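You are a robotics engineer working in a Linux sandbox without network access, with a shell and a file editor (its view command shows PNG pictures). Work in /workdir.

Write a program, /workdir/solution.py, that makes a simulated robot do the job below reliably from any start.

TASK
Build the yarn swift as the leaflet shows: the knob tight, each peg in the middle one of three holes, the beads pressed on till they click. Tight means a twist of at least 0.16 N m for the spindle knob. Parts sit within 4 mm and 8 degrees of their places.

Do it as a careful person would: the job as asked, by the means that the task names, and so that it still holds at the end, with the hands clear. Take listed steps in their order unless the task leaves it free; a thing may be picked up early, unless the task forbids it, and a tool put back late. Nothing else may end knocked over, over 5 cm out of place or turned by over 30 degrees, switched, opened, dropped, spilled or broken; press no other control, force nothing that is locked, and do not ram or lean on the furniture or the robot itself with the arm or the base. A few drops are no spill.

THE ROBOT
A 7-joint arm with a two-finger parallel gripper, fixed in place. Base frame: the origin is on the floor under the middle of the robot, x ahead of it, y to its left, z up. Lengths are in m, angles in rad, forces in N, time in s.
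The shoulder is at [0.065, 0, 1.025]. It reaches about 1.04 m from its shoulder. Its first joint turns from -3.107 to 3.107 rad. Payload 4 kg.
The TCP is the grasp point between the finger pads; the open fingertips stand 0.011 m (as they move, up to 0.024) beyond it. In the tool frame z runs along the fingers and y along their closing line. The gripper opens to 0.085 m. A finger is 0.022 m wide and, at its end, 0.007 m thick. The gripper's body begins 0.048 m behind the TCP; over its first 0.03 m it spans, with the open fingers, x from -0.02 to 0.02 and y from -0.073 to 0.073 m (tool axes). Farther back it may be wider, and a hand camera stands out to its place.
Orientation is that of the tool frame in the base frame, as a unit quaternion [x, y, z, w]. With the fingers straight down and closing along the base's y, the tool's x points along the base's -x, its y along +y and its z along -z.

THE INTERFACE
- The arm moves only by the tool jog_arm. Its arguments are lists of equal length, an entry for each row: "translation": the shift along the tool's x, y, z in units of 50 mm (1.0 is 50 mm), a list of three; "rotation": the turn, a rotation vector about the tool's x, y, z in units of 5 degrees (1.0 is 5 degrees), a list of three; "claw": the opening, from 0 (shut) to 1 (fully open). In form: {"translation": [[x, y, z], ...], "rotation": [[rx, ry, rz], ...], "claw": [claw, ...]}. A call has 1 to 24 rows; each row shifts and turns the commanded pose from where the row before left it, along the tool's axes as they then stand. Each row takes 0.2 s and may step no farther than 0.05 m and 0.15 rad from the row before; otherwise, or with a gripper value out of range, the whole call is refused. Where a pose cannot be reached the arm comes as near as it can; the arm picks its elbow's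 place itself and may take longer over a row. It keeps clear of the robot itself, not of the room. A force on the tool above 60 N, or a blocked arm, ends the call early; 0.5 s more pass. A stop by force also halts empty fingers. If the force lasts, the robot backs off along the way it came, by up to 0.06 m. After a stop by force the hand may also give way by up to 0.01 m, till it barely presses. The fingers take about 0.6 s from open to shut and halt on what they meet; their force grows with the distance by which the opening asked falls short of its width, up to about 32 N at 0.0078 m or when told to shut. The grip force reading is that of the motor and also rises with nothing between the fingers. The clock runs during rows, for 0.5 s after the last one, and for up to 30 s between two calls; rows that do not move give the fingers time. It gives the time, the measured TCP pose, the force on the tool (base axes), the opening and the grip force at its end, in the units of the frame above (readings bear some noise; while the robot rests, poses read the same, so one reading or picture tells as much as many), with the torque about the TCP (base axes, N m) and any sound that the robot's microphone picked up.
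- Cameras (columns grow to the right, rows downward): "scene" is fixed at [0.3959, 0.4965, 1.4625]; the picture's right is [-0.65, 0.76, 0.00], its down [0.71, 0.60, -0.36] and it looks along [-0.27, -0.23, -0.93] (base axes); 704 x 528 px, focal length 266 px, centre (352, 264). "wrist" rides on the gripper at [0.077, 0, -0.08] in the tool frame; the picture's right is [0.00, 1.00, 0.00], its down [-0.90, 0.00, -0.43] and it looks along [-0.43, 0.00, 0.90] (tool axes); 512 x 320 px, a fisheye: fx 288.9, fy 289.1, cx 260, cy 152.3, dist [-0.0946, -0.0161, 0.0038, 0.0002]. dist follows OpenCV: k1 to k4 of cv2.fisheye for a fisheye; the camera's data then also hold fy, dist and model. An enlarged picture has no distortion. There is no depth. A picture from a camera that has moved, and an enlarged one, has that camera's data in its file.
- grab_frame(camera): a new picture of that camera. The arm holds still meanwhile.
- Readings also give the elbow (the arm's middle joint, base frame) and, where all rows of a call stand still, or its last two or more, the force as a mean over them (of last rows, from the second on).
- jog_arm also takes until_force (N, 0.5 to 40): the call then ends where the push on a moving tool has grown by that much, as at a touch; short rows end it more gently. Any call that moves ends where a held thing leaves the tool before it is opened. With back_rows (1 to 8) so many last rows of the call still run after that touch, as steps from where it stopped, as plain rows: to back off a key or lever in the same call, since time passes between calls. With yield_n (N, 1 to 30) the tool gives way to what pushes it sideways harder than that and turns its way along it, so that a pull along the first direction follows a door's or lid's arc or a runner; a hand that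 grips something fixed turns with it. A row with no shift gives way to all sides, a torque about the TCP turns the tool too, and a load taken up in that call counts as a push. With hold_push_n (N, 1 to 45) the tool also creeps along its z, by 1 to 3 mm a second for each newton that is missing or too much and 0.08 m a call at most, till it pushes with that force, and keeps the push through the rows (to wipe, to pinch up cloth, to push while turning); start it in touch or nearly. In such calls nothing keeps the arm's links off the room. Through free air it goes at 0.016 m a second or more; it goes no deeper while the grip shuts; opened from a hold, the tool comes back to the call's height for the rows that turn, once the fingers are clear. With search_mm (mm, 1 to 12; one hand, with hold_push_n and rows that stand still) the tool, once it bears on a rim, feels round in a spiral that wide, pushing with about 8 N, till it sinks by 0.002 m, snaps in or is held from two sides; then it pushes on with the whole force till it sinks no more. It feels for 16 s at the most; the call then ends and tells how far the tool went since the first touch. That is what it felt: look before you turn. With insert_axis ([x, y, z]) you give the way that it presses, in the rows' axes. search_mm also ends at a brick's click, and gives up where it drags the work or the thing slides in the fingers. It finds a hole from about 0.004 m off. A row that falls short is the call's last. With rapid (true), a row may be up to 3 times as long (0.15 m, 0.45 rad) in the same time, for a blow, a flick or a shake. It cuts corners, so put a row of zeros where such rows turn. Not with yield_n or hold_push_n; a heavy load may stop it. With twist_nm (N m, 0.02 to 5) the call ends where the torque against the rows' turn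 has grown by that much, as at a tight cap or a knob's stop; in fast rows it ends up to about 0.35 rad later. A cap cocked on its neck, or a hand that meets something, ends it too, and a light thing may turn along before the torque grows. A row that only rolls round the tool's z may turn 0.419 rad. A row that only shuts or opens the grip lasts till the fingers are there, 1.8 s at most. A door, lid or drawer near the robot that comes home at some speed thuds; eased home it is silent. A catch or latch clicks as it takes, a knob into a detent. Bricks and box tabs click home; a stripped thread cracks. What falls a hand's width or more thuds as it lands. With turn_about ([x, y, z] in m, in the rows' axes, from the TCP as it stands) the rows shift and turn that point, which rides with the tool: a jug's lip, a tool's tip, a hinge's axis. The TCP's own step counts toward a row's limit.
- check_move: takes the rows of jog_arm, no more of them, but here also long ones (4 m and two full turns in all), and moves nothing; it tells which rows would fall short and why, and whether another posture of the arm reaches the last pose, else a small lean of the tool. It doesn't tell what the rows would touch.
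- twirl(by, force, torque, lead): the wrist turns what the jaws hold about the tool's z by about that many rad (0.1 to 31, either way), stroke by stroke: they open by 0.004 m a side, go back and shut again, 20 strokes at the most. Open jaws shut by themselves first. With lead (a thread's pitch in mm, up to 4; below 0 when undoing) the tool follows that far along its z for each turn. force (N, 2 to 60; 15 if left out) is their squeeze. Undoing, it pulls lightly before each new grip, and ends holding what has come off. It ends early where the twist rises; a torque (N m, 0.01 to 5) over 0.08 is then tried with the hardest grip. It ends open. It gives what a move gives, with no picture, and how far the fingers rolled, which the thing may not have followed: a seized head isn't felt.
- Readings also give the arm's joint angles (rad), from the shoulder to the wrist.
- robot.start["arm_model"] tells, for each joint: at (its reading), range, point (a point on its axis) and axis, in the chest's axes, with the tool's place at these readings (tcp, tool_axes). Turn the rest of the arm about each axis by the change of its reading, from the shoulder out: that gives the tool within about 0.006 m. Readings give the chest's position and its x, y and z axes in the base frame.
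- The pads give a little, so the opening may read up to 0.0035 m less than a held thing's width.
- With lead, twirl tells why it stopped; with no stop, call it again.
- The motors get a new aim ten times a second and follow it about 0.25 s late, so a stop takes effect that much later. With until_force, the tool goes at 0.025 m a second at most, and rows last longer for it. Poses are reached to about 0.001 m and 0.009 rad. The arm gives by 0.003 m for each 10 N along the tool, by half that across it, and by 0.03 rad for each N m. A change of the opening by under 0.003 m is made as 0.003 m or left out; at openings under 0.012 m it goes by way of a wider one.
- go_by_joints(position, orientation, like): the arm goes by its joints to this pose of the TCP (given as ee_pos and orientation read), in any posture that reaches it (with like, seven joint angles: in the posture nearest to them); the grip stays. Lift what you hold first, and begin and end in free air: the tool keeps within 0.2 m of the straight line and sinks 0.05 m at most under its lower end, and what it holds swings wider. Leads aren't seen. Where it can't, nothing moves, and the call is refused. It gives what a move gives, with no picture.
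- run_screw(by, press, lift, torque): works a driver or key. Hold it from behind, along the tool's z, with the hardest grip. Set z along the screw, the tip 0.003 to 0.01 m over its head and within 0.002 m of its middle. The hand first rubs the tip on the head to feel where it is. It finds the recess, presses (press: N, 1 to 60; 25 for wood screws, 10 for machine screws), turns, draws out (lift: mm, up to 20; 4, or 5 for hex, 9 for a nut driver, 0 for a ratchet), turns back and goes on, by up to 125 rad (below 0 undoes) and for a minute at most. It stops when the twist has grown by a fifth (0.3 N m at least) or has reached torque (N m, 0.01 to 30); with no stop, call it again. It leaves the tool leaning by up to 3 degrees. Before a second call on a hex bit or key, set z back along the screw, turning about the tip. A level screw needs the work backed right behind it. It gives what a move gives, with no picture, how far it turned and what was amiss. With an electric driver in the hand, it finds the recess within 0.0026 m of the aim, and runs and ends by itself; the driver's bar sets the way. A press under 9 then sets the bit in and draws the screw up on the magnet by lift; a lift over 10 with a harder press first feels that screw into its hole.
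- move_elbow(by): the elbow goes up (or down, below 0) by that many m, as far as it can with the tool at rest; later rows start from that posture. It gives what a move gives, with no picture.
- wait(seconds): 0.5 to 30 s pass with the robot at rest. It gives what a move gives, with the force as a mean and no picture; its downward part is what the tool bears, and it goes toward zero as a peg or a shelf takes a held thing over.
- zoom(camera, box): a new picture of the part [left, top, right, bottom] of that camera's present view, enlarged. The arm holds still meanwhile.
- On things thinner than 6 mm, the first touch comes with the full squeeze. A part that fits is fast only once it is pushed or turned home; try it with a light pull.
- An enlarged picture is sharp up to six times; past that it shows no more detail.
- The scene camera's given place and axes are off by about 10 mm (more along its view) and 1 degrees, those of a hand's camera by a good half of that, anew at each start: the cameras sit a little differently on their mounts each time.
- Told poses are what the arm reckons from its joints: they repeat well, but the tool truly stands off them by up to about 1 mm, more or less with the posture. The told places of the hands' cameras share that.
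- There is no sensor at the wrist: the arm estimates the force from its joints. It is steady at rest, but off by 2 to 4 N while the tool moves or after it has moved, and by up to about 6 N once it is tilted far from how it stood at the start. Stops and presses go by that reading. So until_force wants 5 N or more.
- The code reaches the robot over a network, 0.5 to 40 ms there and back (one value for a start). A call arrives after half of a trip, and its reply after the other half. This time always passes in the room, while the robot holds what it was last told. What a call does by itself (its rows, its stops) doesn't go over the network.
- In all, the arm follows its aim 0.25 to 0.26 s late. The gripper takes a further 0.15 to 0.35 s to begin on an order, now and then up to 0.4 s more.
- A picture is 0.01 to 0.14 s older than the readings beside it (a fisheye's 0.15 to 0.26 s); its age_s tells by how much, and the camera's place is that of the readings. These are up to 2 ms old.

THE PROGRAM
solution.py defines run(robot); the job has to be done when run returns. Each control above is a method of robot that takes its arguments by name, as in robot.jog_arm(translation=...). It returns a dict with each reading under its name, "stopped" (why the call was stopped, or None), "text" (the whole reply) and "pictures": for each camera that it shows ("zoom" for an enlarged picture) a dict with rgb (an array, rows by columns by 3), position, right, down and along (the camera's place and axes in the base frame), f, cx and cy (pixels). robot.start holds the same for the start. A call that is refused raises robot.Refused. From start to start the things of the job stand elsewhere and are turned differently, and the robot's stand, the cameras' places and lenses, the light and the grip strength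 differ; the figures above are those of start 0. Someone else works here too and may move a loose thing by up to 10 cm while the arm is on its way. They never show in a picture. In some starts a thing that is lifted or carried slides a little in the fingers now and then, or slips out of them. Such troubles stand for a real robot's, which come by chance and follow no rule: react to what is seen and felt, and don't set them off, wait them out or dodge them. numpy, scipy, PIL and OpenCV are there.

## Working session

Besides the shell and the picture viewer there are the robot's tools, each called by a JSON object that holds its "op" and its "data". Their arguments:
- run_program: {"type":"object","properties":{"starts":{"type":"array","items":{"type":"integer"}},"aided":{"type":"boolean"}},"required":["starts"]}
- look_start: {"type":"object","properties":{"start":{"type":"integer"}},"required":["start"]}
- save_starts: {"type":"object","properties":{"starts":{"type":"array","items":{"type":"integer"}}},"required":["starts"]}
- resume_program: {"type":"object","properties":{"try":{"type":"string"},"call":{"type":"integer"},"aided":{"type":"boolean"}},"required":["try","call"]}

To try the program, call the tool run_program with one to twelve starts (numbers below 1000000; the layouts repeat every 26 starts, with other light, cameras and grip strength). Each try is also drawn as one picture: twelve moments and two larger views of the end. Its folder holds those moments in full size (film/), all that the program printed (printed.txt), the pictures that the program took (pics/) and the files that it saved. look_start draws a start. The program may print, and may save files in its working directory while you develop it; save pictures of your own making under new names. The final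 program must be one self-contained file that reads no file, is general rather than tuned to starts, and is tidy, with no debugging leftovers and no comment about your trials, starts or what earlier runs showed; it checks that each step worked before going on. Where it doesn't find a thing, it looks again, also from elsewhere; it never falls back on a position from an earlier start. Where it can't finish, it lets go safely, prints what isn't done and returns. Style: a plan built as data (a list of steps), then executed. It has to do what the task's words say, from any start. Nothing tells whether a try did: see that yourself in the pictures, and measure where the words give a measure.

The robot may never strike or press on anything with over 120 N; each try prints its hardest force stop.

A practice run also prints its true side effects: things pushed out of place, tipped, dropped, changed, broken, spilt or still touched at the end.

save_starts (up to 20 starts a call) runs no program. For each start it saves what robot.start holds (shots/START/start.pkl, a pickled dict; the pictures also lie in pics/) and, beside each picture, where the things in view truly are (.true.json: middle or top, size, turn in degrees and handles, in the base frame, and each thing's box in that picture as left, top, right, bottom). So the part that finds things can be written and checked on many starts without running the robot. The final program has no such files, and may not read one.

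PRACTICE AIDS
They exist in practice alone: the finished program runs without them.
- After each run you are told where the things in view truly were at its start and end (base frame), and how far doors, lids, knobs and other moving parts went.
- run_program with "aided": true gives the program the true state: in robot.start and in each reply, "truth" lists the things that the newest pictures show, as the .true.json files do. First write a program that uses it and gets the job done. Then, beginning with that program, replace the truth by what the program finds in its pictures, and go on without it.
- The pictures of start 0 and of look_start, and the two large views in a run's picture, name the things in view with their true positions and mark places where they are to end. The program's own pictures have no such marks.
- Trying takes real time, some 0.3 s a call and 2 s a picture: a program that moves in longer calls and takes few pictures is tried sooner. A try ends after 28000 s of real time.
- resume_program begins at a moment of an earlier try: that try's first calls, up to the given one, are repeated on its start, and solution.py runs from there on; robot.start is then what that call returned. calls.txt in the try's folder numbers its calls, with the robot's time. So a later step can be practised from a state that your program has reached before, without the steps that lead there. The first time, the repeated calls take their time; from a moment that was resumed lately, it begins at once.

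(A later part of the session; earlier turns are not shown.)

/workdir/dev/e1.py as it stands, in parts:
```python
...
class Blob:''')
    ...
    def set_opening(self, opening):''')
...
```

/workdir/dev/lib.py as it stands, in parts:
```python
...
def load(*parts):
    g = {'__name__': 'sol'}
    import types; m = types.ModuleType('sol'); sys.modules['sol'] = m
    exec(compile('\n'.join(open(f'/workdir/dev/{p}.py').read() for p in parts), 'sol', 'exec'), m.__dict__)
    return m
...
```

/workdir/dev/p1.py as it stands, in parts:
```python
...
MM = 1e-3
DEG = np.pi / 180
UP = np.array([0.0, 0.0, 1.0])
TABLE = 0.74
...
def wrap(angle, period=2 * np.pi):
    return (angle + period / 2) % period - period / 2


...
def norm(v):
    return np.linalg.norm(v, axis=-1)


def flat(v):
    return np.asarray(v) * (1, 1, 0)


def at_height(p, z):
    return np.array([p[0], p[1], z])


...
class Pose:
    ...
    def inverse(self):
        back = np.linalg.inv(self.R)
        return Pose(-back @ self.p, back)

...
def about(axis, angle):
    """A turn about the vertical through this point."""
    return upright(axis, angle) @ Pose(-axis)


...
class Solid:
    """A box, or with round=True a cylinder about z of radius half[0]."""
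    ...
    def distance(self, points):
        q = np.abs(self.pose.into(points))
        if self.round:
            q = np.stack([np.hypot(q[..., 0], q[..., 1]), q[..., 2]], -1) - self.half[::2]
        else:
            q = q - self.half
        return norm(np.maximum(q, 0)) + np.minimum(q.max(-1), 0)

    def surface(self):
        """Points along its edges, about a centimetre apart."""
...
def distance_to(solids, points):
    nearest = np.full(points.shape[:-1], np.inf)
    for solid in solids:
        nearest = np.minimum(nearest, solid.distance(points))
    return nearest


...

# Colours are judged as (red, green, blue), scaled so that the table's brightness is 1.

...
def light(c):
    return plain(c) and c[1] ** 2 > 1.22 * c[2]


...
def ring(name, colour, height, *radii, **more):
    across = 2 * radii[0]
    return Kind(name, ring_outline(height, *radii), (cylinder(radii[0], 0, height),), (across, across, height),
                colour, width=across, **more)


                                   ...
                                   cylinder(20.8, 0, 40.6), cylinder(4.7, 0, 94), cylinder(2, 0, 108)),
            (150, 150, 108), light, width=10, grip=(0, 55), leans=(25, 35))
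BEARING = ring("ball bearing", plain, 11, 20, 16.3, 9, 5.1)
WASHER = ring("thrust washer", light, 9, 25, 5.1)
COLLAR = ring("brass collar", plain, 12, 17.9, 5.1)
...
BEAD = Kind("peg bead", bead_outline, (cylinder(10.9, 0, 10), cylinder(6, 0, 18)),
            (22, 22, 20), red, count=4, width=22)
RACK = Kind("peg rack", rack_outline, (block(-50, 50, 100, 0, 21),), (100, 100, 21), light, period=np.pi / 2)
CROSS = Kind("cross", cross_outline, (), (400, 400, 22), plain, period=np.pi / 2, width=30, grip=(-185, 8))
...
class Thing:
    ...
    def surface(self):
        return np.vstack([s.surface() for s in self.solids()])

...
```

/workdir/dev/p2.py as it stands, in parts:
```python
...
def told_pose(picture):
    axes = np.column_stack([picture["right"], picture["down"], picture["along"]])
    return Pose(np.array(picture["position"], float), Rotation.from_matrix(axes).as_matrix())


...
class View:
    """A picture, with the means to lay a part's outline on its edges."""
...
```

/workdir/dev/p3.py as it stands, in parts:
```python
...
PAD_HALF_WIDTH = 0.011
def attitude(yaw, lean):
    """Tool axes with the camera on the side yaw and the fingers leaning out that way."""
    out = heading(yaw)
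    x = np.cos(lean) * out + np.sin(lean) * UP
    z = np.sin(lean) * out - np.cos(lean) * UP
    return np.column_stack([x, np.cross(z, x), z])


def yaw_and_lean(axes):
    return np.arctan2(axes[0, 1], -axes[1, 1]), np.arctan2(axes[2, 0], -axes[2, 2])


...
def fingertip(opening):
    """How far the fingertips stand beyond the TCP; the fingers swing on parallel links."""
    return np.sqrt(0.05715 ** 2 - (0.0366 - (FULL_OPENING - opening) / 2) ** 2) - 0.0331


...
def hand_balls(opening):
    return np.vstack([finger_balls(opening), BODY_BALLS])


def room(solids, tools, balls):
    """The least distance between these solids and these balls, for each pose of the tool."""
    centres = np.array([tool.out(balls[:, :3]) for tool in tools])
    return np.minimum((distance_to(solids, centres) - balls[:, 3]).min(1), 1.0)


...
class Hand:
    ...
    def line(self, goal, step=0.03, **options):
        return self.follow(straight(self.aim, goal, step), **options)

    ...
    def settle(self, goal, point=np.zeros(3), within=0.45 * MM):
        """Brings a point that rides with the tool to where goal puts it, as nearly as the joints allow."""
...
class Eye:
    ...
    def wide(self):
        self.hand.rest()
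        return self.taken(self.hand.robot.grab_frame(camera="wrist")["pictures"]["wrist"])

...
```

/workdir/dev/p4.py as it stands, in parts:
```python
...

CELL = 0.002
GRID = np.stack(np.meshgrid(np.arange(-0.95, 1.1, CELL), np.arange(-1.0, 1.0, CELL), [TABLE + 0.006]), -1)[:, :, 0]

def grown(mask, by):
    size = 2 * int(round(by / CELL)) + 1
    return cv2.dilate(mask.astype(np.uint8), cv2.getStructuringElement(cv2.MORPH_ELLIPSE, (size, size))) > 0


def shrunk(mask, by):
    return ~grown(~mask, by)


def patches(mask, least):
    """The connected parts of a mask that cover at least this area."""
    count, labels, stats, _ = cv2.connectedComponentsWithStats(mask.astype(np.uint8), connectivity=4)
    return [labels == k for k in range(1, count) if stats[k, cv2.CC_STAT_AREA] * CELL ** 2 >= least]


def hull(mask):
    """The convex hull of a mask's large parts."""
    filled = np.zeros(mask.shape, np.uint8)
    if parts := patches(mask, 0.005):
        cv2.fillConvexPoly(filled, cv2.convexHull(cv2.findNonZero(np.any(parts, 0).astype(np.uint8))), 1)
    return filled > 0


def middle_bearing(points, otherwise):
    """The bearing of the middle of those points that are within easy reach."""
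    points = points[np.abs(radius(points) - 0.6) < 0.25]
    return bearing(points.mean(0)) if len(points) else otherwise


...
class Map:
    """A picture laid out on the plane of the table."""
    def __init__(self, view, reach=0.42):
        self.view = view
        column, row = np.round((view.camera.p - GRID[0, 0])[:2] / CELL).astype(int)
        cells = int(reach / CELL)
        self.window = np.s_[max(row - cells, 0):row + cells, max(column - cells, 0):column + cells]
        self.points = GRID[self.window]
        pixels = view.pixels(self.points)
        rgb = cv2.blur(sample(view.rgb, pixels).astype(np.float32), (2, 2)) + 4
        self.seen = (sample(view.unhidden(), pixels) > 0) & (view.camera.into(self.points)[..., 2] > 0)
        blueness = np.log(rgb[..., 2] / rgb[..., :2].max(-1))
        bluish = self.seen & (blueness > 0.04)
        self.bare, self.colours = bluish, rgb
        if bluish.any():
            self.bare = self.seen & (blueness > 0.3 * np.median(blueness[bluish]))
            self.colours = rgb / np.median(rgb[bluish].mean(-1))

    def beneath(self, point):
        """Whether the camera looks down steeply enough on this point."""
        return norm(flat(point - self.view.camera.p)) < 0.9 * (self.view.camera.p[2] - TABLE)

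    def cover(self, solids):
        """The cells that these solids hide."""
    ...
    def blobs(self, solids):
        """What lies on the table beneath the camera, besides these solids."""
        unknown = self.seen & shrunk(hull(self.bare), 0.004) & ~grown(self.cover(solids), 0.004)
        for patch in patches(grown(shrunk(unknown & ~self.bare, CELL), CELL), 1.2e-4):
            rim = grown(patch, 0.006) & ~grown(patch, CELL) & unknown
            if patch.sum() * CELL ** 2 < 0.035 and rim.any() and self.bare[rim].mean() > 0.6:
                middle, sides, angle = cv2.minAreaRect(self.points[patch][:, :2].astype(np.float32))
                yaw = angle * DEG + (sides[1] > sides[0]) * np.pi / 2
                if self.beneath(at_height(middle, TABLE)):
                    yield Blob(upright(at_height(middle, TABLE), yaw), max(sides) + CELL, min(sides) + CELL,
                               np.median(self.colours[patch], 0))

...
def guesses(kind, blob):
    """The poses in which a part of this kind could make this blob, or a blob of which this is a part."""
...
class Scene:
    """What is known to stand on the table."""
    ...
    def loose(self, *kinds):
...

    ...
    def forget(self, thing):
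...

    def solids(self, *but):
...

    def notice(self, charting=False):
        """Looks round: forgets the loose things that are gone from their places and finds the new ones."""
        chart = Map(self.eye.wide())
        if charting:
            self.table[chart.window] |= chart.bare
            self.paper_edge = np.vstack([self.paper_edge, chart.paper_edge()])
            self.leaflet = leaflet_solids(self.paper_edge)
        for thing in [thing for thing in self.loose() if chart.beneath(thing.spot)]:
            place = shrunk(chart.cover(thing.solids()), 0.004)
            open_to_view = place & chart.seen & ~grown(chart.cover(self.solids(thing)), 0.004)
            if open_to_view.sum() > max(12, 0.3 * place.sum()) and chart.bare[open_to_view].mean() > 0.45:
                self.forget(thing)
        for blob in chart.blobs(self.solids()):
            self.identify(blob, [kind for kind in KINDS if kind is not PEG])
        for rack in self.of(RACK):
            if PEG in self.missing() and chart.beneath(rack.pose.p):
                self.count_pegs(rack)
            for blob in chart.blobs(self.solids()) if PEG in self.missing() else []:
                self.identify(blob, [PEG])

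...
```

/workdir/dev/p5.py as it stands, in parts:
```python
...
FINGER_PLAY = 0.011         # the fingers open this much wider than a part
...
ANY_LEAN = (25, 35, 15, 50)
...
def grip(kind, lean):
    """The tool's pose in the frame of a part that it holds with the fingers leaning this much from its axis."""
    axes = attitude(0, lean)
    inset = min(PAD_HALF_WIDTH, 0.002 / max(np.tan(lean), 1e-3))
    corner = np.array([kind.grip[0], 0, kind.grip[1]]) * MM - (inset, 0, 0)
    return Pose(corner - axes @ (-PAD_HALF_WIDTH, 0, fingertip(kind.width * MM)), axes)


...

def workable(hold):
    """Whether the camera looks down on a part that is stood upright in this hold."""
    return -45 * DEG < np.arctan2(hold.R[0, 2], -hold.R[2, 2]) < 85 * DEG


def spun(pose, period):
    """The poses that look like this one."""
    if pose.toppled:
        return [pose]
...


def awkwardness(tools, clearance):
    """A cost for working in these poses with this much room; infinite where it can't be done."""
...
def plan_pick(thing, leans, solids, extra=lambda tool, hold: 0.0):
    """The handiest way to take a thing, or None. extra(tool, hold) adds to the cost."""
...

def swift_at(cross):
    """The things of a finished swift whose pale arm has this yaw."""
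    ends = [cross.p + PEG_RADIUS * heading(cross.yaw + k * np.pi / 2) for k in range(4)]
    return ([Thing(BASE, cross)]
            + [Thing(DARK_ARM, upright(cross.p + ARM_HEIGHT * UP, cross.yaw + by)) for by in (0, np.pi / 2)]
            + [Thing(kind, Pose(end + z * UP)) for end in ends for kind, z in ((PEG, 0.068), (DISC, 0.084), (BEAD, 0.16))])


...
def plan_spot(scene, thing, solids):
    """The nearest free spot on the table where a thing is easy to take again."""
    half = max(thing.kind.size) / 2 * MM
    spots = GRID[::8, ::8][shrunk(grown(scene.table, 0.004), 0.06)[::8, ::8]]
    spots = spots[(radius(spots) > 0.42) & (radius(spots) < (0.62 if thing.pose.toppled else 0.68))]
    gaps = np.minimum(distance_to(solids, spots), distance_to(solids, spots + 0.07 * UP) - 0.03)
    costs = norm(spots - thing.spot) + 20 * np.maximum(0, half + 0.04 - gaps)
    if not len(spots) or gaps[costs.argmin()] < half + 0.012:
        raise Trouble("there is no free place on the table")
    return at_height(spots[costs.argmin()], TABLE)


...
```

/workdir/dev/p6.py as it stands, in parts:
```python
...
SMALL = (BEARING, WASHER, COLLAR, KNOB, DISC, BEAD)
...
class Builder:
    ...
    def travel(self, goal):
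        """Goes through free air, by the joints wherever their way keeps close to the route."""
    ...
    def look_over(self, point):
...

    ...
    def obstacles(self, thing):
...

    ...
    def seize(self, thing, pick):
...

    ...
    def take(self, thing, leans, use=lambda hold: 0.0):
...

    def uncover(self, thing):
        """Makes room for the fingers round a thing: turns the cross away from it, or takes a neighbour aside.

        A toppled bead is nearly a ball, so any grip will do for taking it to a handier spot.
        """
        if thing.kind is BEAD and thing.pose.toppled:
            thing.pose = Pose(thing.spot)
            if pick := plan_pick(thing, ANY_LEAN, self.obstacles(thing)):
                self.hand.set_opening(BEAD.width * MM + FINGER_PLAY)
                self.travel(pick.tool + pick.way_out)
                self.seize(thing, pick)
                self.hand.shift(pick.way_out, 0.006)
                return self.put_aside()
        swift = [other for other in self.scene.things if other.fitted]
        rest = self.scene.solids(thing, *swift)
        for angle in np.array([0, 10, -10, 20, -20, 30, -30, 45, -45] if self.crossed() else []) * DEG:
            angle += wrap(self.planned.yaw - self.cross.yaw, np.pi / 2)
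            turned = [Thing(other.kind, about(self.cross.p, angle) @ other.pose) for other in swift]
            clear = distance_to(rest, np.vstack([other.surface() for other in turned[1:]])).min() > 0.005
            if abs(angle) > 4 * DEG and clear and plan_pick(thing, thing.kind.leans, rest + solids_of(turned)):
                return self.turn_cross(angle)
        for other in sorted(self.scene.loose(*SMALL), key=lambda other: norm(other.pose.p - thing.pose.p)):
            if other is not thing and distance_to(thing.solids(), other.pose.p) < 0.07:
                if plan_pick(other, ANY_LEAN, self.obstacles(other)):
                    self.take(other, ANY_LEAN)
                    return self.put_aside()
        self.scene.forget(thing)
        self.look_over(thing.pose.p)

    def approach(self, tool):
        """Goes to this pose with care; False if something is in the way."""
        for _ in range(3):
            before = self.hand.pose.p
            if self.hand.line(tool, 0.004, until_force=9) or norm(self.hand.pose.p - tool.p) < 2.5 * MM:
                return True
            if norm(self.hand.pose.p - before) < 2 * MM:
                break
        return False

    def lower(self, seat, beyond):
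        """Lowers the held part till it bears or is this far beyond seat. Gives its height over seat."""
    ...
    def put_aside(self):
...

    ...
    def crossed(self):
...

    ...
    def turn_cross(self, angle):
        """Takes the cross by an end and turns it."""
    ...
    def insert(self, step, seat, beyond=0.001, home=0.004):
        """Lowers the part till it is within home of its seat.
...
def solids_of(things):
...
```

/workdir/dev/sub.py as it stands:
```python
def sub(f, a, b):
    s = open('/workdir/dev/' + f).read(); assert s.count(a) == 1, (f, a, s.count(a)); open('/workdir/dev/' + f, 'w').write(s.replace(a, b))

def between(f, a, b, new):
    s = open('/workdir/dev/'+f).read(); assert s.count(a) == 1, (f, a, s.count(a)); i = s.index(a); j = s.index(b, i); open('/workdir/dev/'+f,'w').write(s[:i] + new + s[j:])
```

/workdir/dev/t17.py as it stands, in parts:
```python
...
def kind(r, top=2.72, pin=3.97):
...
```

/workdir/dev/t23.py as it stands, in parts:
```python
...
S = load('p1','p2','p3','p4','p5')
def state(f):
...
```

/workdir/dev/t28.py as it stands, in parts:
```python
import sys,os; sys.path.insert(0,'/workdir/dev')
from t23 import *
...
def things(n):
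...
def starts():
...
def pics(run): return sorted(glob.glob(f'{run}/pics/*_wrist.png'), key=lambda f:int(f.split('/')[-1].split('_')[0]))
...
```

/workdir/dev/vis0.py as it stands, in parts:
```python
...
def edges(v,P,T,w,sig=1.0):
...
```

```bash
cd /workdir; python3 - <<'E'
import sys; sys.path.insert(0,'/workdir/dev')
from sub import *
between('p4.py','''        bluish = self.seen & (blueness > 0.04)''','''    def beneath''','''        bluest = np.percentile(np.where(self.seen, blueness, -1), 100 - 5 * self.seen.mean())
        bluish = self.seen & (blueness > max(bluest - TINT, 0.02))
        self.bare, self.colours = bluish, rgb
        if bluish.any():
            self.bare = self.seen & (blueness > np.median(blueness[bluish]) - TINT)
            self.colours = rgb / np.median(rgb[bluish], 0) * TABLE_COLOUR

''')
sub('p4.py','''CELL = 0.002
''','''TABLE_COLOUR = np.array([0.87, 0.99, 1.14])
TINT = 0.08     # half of what the table is bluer than grey, whatever the camera's colour cast
CELL = 0.002
''')
sub('p1.py',"scaled so that the table's brightness is 1.","scaled so that the table has TABLE_COLOUR.")
E
cat > dev/t29.py <<'E'
import sys,os; sys.path.insert(0,'/workdir/dev')
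from t28 import *
from multiprocessing import Pool
def one(a):
    n,run,d=a; T=[t for t in things(n) if t.kind is not S.PEG]; hits=np.zeros(len(T),int); col={}; false=0; bare={}
    for f in pics(run)[9:17]:
        v=wide(d,f); c=S.Map(v)
        for t in T:
            m=S.shrunk(c.cover(t.solids()),.004)&c.seen
            if c.beneath(t.spot) and m.sum()>12: bare.setdefault(t.kind.name,[]).append(c.bare[m].mean())
        for b in c.blobs([]):
            i=int(np.argmin([S.distance_to(t.solids(),b.pose.p+.005*S.UP) for t in T])); t=T[i]
            if S.distance_to(t.solids(),b.pose.p+.005*S.UP)<.012:
                hits[i]+=bool(S.guesses(t.kind,b)); col.setdefault(t.kind.name,[]).append(b.colour[1]**2/b.colour[2])
            else: false+=any(S.guesses(k,b) for k in S.KINDS)
    sc=json.load(open(run+'/pics/000_scene.json')); sc['rgb']=cv2.imread(run+'/pics/000_scene.png')[...,::-1].copy()
    c=S.Map(S.View(sc,S.told_pose(sc)),reach=1.2)
    r=lambda k,f:'%.2f'%f(col[k]) if k in col else '----'
    return '%2d bear %3.0f false %2d few %s | light min: pale %s base %s wash %s rack %s | dark max: arm %s knob %s | bare max %s'%(n,S.middle_bearing(c.points[c.bare],9)/S.DEG,false,[(t.kind.name[-5:],int(h)) for t,h in zip(T,hits) if h<2],r('pale arm',min),r('base',min),r('thrust washer',min),r('peg rack',min),r('dark arm',max),r('spindle knob',max),{k[-4:]:round(float(max(b)),2) for k,b in bare.items() if max(b)>.25})
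if __name__=='__main__':
    with Pool(4) as p: print('\n'.join(p.map(one,sorted(starts()))))
E
nproc; time python3 dev/t29.py
```

```text
2
 0 bear  51 false  0 few [(' rack', 1)] | light min: pale 1.64 base 1.30 wash 1.45 rack 1.26 | dark max: arm 0.91 knob 0.73 | bare max {}
 1 bear  48 false  0 few [(' rack', 1), ('aring', 1), (' disc', 1), (' bead', 1)] | light min: pale 1.51 base 1.71 wash 1.72 rack 1.64 | dark max: arm 0.88 knob 0.48 | bare max {'knob': 0.35}
 2 bear  36 false  0 few [(' rack', 1), ('aring', 1), (' disc', 1)] | light min: pale 1.67 base 1.87 wash 1.65 rack 1.44 | dark max: arm 1.24 knob 0.60 | bare max {}
 3 bear  35 false  0 few [] | light min: pale 0.57 base 1.48 wash 1.83 rack 1.45 | dark max: arm 1.23 knob 0.94 | bare max {}
 4 bear  46 false  1 few [(' disc', 1), (' disc', 1), (' rack', 0)] | light min: pale 1.57 base 1.79 wash 2.01 rack 1.67 | dark max: arm 0.90 knob 0.56 | bare max {}
 5 bear  44 false  0 few [(' rack', 0), (' disc', 1)] | light min: pale 1.40 base 1.73 wash 1.03 rack 1.53 | dark max: arm 0.95 knob 0.66 | bare max {}
 6 bear  48 false  4 few [(' disc', 0), (' disc', 1), (' rack', 1)] | light min: pale 1.58 base 1.65 wash 1.59 rack 1.48 | dark max: arm 0.89 knob 0.67 | bare max {'disc': 1.0}
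 7 bear  49 false  0 few [(' rack', 1), (' bead', 1), (' bead', 1)] | light min: pale 0.84 base 1.92 wash 2.01 rack 1.63 | dark max: arm 0.92 knob 0.67 | bare max {'knob': 0.27}
 8 bear  54 false  4 few [(' knob', 1), (' rack', 1), (' bead', 1), (' disc', 0)] | light min: pale 1.65 base 1.90 wash 1.69 rack 1.24 | dark max: arm 0.87 knob 0.55 | bare max {'disc': 1.0}
 9 bear  25 false  0 few [('e arm', 0), (' bead', 1), (' disc', 1), ('ollar', 1), (' disc', 1), (' disc', 0), (' bead', 1)] | light min: pale 1.23 base 0.82 wash 1.55 rack 1.14 | dark max: arm 0.81 knob 0.61 | bare max {}
10 bear  52 false  0 few [(' disc', 1), (' bead', 1), (' rack', 1)] | light min: pale 0.62 base 1.63 wash 1.55 rack 1.54 | dark max: arm 0.86 knob 0.71 | bare max {}
11 bear  50 false  0 few [(' rack', 1), (' disc', 1)] | light min: pale 1.28 base 1.69 wash 1.38 rack 1.46 | dark max: arm 0.95 knob 0.67 | bare max {}
12 bear  37 false  0 few [(' bead', 1), (' disc', 1), (' rack', 0)] | light min: pale 1.53 base 1.82 wash 1.55 rack 0.80 | dark max: arm 0.95 knob 0.68 | bare max {}
26 bear  50 false  4 few [(' disc', 0), (' rack', 1)] | light min: pale 1.54 base 1.29 wash 1.65 rack 1.49 | dark max: arm 0.97 knob 0.77 | bare max {'disc': 1.0}
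27 bear  46 false  0 few [(' rack', 1), (' disc', 1), (' bead', 1)] | light min: pale 1.64 base 1.72 wash 1.69 rack 1.67 | dark max: arm 0.92 knob 0.77 | bare max {}
28 bear  37 false  0 few [('ollar', 1), (' rack', 1), (' disc', 1)] | light min: pale 1.60 base 1.79 wash 1.48 rack 1.39 | dark max: arm 0.88 knob 0.83 | bare max {}
29 bear  35 false  0 few [('ollar', 1)] | light min: pale 1.40 base 1.49 wash 1.53 rack 1.45 | dark max: arm 1.16 knob 0.66 | bare max {'knob': 0.27, 'ring': 0.3}
30 bear  24 false  0 few [(' disc', 1), (' disc', 1)] | light min: pale 1.62 base 1.74 wash 1.84 rack 1.64 | dark max: arm 0.89 knob 0.57 | bare max {}
31 bear  22 false  0 few [(' rack', 1), (' disc', 1)] | light min: pale 1.49 base 1.70 wash 1.85 rack 1.32 | dark max: arm 0.96 knob 0.74 | bare max {}
32 bear  35 false  0 few [(' disc', 1)] | light min: pale 0.59 base 1.78 wash 1.91 rack 1.65 | dark max: arm 1.05 knob 0.77 | bare max {'knob': 0.26}
33 bear  22 false  0 few [(' bead', 1)] | light min: pale 1.52 base 0.57 wash 1.70 rack 1.08 | dark max: arm 0.94 knob 0.65 | bare max {}
34 bear  50 false  0 few [(' rack', 1), (' disc', 1)] | light min: pale 1.46 base 1.74 wash 1.54 rack 1.31 | dark max: arm 0.96 knob 0.68 | bare max {}
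35 bear  49 false  0 few [(' rack', 1), (' disc', 1), (' bead', 1)] | light min: pale 1.62 base 1.78 wash 1.54 rack 1.48 | dark max: arm 0.96 knob 0.70 | bare max {}
36 bear  52 false  0 few [(' bead', 1)] | light min: pale 0.54 base 1.57 wash 1.50 rack 1.45 | dark max: arm 0.88 knob 0.63 | bare max {}
37 bear  28 false  0 few [(' rack', 1), (' disc', 1)] | light min: pale 1.43 base 1.73 wash 1.54 rack 1.52 | dark max: arm 0.92 knob 0.61 | bare max {}
real	0m11.250s
user	0m20.116s
sys	0m0.918s
```

```bash
cd /workdir; cat > dev/e2.py <<'E'
import sys; sys.path.insert(0,'/workdir/dev')
from sub import *
sub('p1.py','c[1] ** 2 > 1.22 * c[2]','c[1] ** 2 > 1.3 * c[2]')
sub('p1.py','(150, 150, 108), light,','(150, 150, 108), plain,')
sub('p1.py','ring("thrust washer", light,','ring("thrust washer", plain,')
sub('p1.py','(100, 100, 21), light,','(100, 100, 21), plain,')

sub('p4.py','''def hull(mask):
    """The convex hull of a mask's large parts."""
    filled = np.zeros(mask.shape, np.uint8)
    if parts := patches(mask, 0.005):''','''def hull(mask, least):
    """The convex hull of those parts of a mask that cover at least this area."""
    filled = np.zeros(mask.shape, np.uint8)
    if parts := patches(mask, least):''')
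sub('p4.py','shrunk(hull(self.bare), 0.004)','shrunk(hull(self.bare, 0.005), 0.004)')
sub('p4.py','''    def notice(self, charting=False):''','''    def spots(self):
        """Points all over the table, well away from its edges."""
        return flat(GRID[::8, ::8][shrunk(hull(self.table, 0.1), 0.06)[::8, ::8]]) + TABLE * UP

    def notice(self, charting=False):''')
sub('p5.py','''    spots = GRID[::8, ::8][shrunk(grown(scene.table, 0.004), 0.06)[::8, ::8]]
''','''    spots = scene.spots()
''')
sub('p5.py','''    gaps = np.minimum(distance_to(solids, spots), distance_to(solids, spots + 0.07 * UP) - 0.03)
''','''    gaps = np.minimum(distance_to(solids, spots + 0.006 * UP), distance_to(solids, spots + 0.076 * UP) - 0.03)
''')
sub('p5.py','''    return at_height(spots[costs.argmin()], TABLE)
''','''    return spots[costs.argmin()]
''')

sub('p5.py','''def workable(hold):''','''def touch(kind, lean):
    """The tool's pose in the frame of a part on whose top the shut fingers rest with their lowest edge."""
    axes = attitude(0, lean)
    return Pose(kind.size[2] * MM * UP - axes @ (-PAD_HALF_WIDTH, 0, fingertip(0)), axes)


def workable(hold):''')
sub('p5.py','''        axes = attitude(0, lean)
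        hold = Pose(BEAD.size[2] * MM * UP - axes @ (-PAD_HALF_WIDTH, 0, fingertip(0)), axes).inverse()
''','''        hold = touch(BEAD, lean).inverse()
''')
sub('p5.py','''def swift_at(cross):''','''def plan_drag(thing, spots, solids):
    """The shortest way to draw a flat thing into the open: the pose of the fingers on it and the shift, or None."""
    kind, balls = thing.kind, hand_balls(0)
    solids = [s for s in solids if s.distance(thing.pose.p) < 0.4]
    tools = [part @ touch(kind, lean * DEG) for part in spun(thing.pose, 0) for lean in (15, 30, 50)]
    for shift in sorted(spots[norm(spots - thing.spot) < 0.13] - thing.spot, key=norm):
        steps = np.linspace(0, 1, 9)[:, None] * shift
        gaps = distance_to(solids, thing.surface() + steps[:, None]).min(1)
        if gaps.min() < min(gaps[0], 0.003) or gaps[-1] < 0.015 or norm(shift) < 0.025:
            continue
        pick = plan_pick(Thing(kind, thing.pose + shift), kind.leans[:2], solids)

        def cost(tool):
            way = [tool + step for step in (*steps, 0.03 * UP, 0.06 * UP, shift + 0.03 * UP, shift + 0.06 * UP)]
            return awkwardness(way, room(solids, way, balls).min())

        if pick and pick.cost < 5 and np.isfinite(cost(tool := min(tools, key=cost))):
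            return tool, shift
    return None


def swift_at(cross):''')
between('p6.py','''    def uncover(self, thing):''','''    def approach(self, tool):''','''    def uncover(self, thing):
        """Gets a thing that the fingers can't take into the open, or else looks at it anew."""
        if not any(remedy(thing) for remedy in (self.shift_bead, self.turn_cross_off, self.clear_beside, self.drag)):
            self.scene.forget(thing)
            self.look_over(thing.pose.p)

    def shift_bead(self, thing):
        """Takes a toppled bead to a handier spot; it is nearly a ball, so any grip will do."""
        if thing.kind is not BEAD or not thing.pose.toppled:
            return False
        thing.pose = Pose(thing.spot)
        if pick := plan_pick(thing, ANY_LEAN, self.obstacles(thing)):
            self.hand.set_opening(BEAD.width * MM + FINGER_PLAY)
            self.travel(pick.tool + pick.way_out)
            self.seize(thing, pick)
            self.hand.shift(pick.way_out, 0.006)
            self.put_aside()
        return bool(pick)

    def turn_cross_off(self, thing):
        swift = [other for other in self.scene.things if other.fitted]
        rest = self.scene.solids(thing, *swift)
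        for angle in np.array([0, 10, -10, 20, -20, 30, -30, 45, -45] if self.crossed() else []) * DEG:
            angle += wrap(self.planned.yaw - self.cross.yaw, np.pi / 2)
            turned = [Thing(other.kind, about(self.cross.p, angle) @ other.pose) for other in swift]
            clear = distance_to(rest, np.vstack([other.surface() for other in turned[1:]])).min() > 0.005
            if abs(angle) > 4 * DEG and clear and plan_pick(thing, thing.kind.leans, rest + solids_of(turned)):
                self.turn_cross(angle)
                return True
        return False

    def clear_beside(self, thing):
        """Takes a neighbour of a thing aside."""
        for other in sorted(self.scene.loose(*SMALL), key=lambda other: norm(other.pose.p - thing.pose.p)):
            if other is not thing and distance_to(thing.solids(), other.pose.p) < 0.07:
                if plan_pick(other, ANY_LEAN, self.obstacles(other)):
                    self.take(other, ANY_LEAN)
                    self.put_aside()
                    return True
        return False

    def drag(self, thing):
        """Draws a small thing over the table under the shut fingertips."""
        way = thing.kind in SMALL and plan_drag(thing, self.scene.spots(), self.obstacles(thing))
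        if way:
            hand, (tool, shift) = self.hand, way
            hand.set_opening(0)
            self.travel(tool + 0.06 * UP)
            hand.line(tool + 0.006 * UP, 0.006)
            hand.settle(tool + 0.004 * UP, within=1.2 * MM)
            hand.shift(-0.0055 * UP, 0.001, still=1)
            hand.shift(shift, 0.003, still=2)
            hand.shift(0.06 * UP, 0.006)
            thing.pose = thing.pose + shift
        return bool(way)

''')
E
python3 dev/e2.py; bash dev/mk.sh "_LOG['verbose']=True"; ls runs/049_start29/state_*; cat > dev/t30.py <<'E'
import sys,time; sys.path.insert(0,'/workdir/dev')
from t23 import *
d,T=state(sys.argv[1]); sc=S.Scene(None); sc.things=T; sc.leaflet=[S.Solid(S.Pose(*p),h) for p,h in d['leaflet']]
sc.table=np.unpackbits(d['table'])[:sc.table.size].reshape(sc.table.shape)>0
b=sc.loose(S.COLLAR)[0]; t=time.time(); sp=sc.spots(); print(b.pose.p,len(sp))
w=S.plan_drag(b,sp,sc.solids(b)); print(w and (np.degrees(S.yaw_and_lean(w[0].R)),w[1]*1000),time.time()-t)
E
python3 dev/t30.py $(ls runs/049_start29/state_* | tail -1); grep -n "== brass" runs/049_start29/log.txt
```

```text
runs/049_start29/state_0000.pkl
runs/049_start29/state_0128.pkl
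runs/049_start29/state_0188.pkl
runs/049_start29/state_0235.pkl
runs/049_start29/state_0257.pkl
runs/049_start29/state_0303.pkl
runs/049_start29/state_0346.pkl
runs/049_start29/state_0405.pkl
runs/049_start29/state_0433.pkl
runs/049_start29/state_0446.pkl
runs/049_start29/state_0455.pkl
runs/049_start29/state_0460.pkl
runs/049_start29/state_0464.pkl
runs/049_start29/state_0469.pkl
runs/049_start29/state_0474.pkl
[ 0.77 -0.07  0.74] 2679
(array([-0., 15.]), array([36.18, -1.27,  0.  ])) 0.6905765533447266
532:== brass collar on the arms  t=405
550:== brass collar on the arms  t=433
559:== brass collar on the arms  t=446
566:== brass collar on the arms  t=455
572:== brass collar on the arms  t=460
578:== brass collar on the arms  t=464
584:== brass collar on the arms  t=469
590:== brass collar on the arms  t=474
```

```bash
cd /workdir; wc -l dev/p*.py dev/dbg.py solution.py; cat dev/mk.sh; cat dev/st.sh; ls runs | tail -20
```

```text
   341 dev/p1.py
   161 dev/p2.py
   319 dev/p3.py
   238 dev/p4.py
   279 dev/p5.py
   734 dev/p6.py
   138 dev/dbg.py
  2211 solution.py
  4421 total
#!/bin/bash
# usage: mk.sh [extra python line]
cd /workdir; cat dev/p1.py dev/p2.py dev/p3.py dev/p4.py dev/p5.py dev/p6.py dev/dbg.py > solution.py; echo "$1" >> solution.py; python3 -c "import ast;ast.parse(open('solution.py').read())"; python3 -m pyflakes solution.py 2>/dev/null | head
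#!/bin/bash
# usage: st.sh RUN  -> short story of each start
cd /workdir; for d in runs/$1_start*; do echo "#### $d: $(grep '^==' $d/log.txt | tail -1)"; grep -v '^  \|^==\|^Not done' $d/log.txt | cut -c1-130 | uniq -c | head -${2:-12}; grep -c "out of reach\|blocked\|leant" $d/log.txt | sed 's/^/   reach-or-block lines: /'; done
047_start2
047_start3
047_start4
047_start6
047_start7
047_start8
047_start9
048_start0
049_start26
049_start27
049_start28
049_start29
049_start30
049_start31
049_start32
049_start33
049_start34
049_start35
049_start36
049_start37
```

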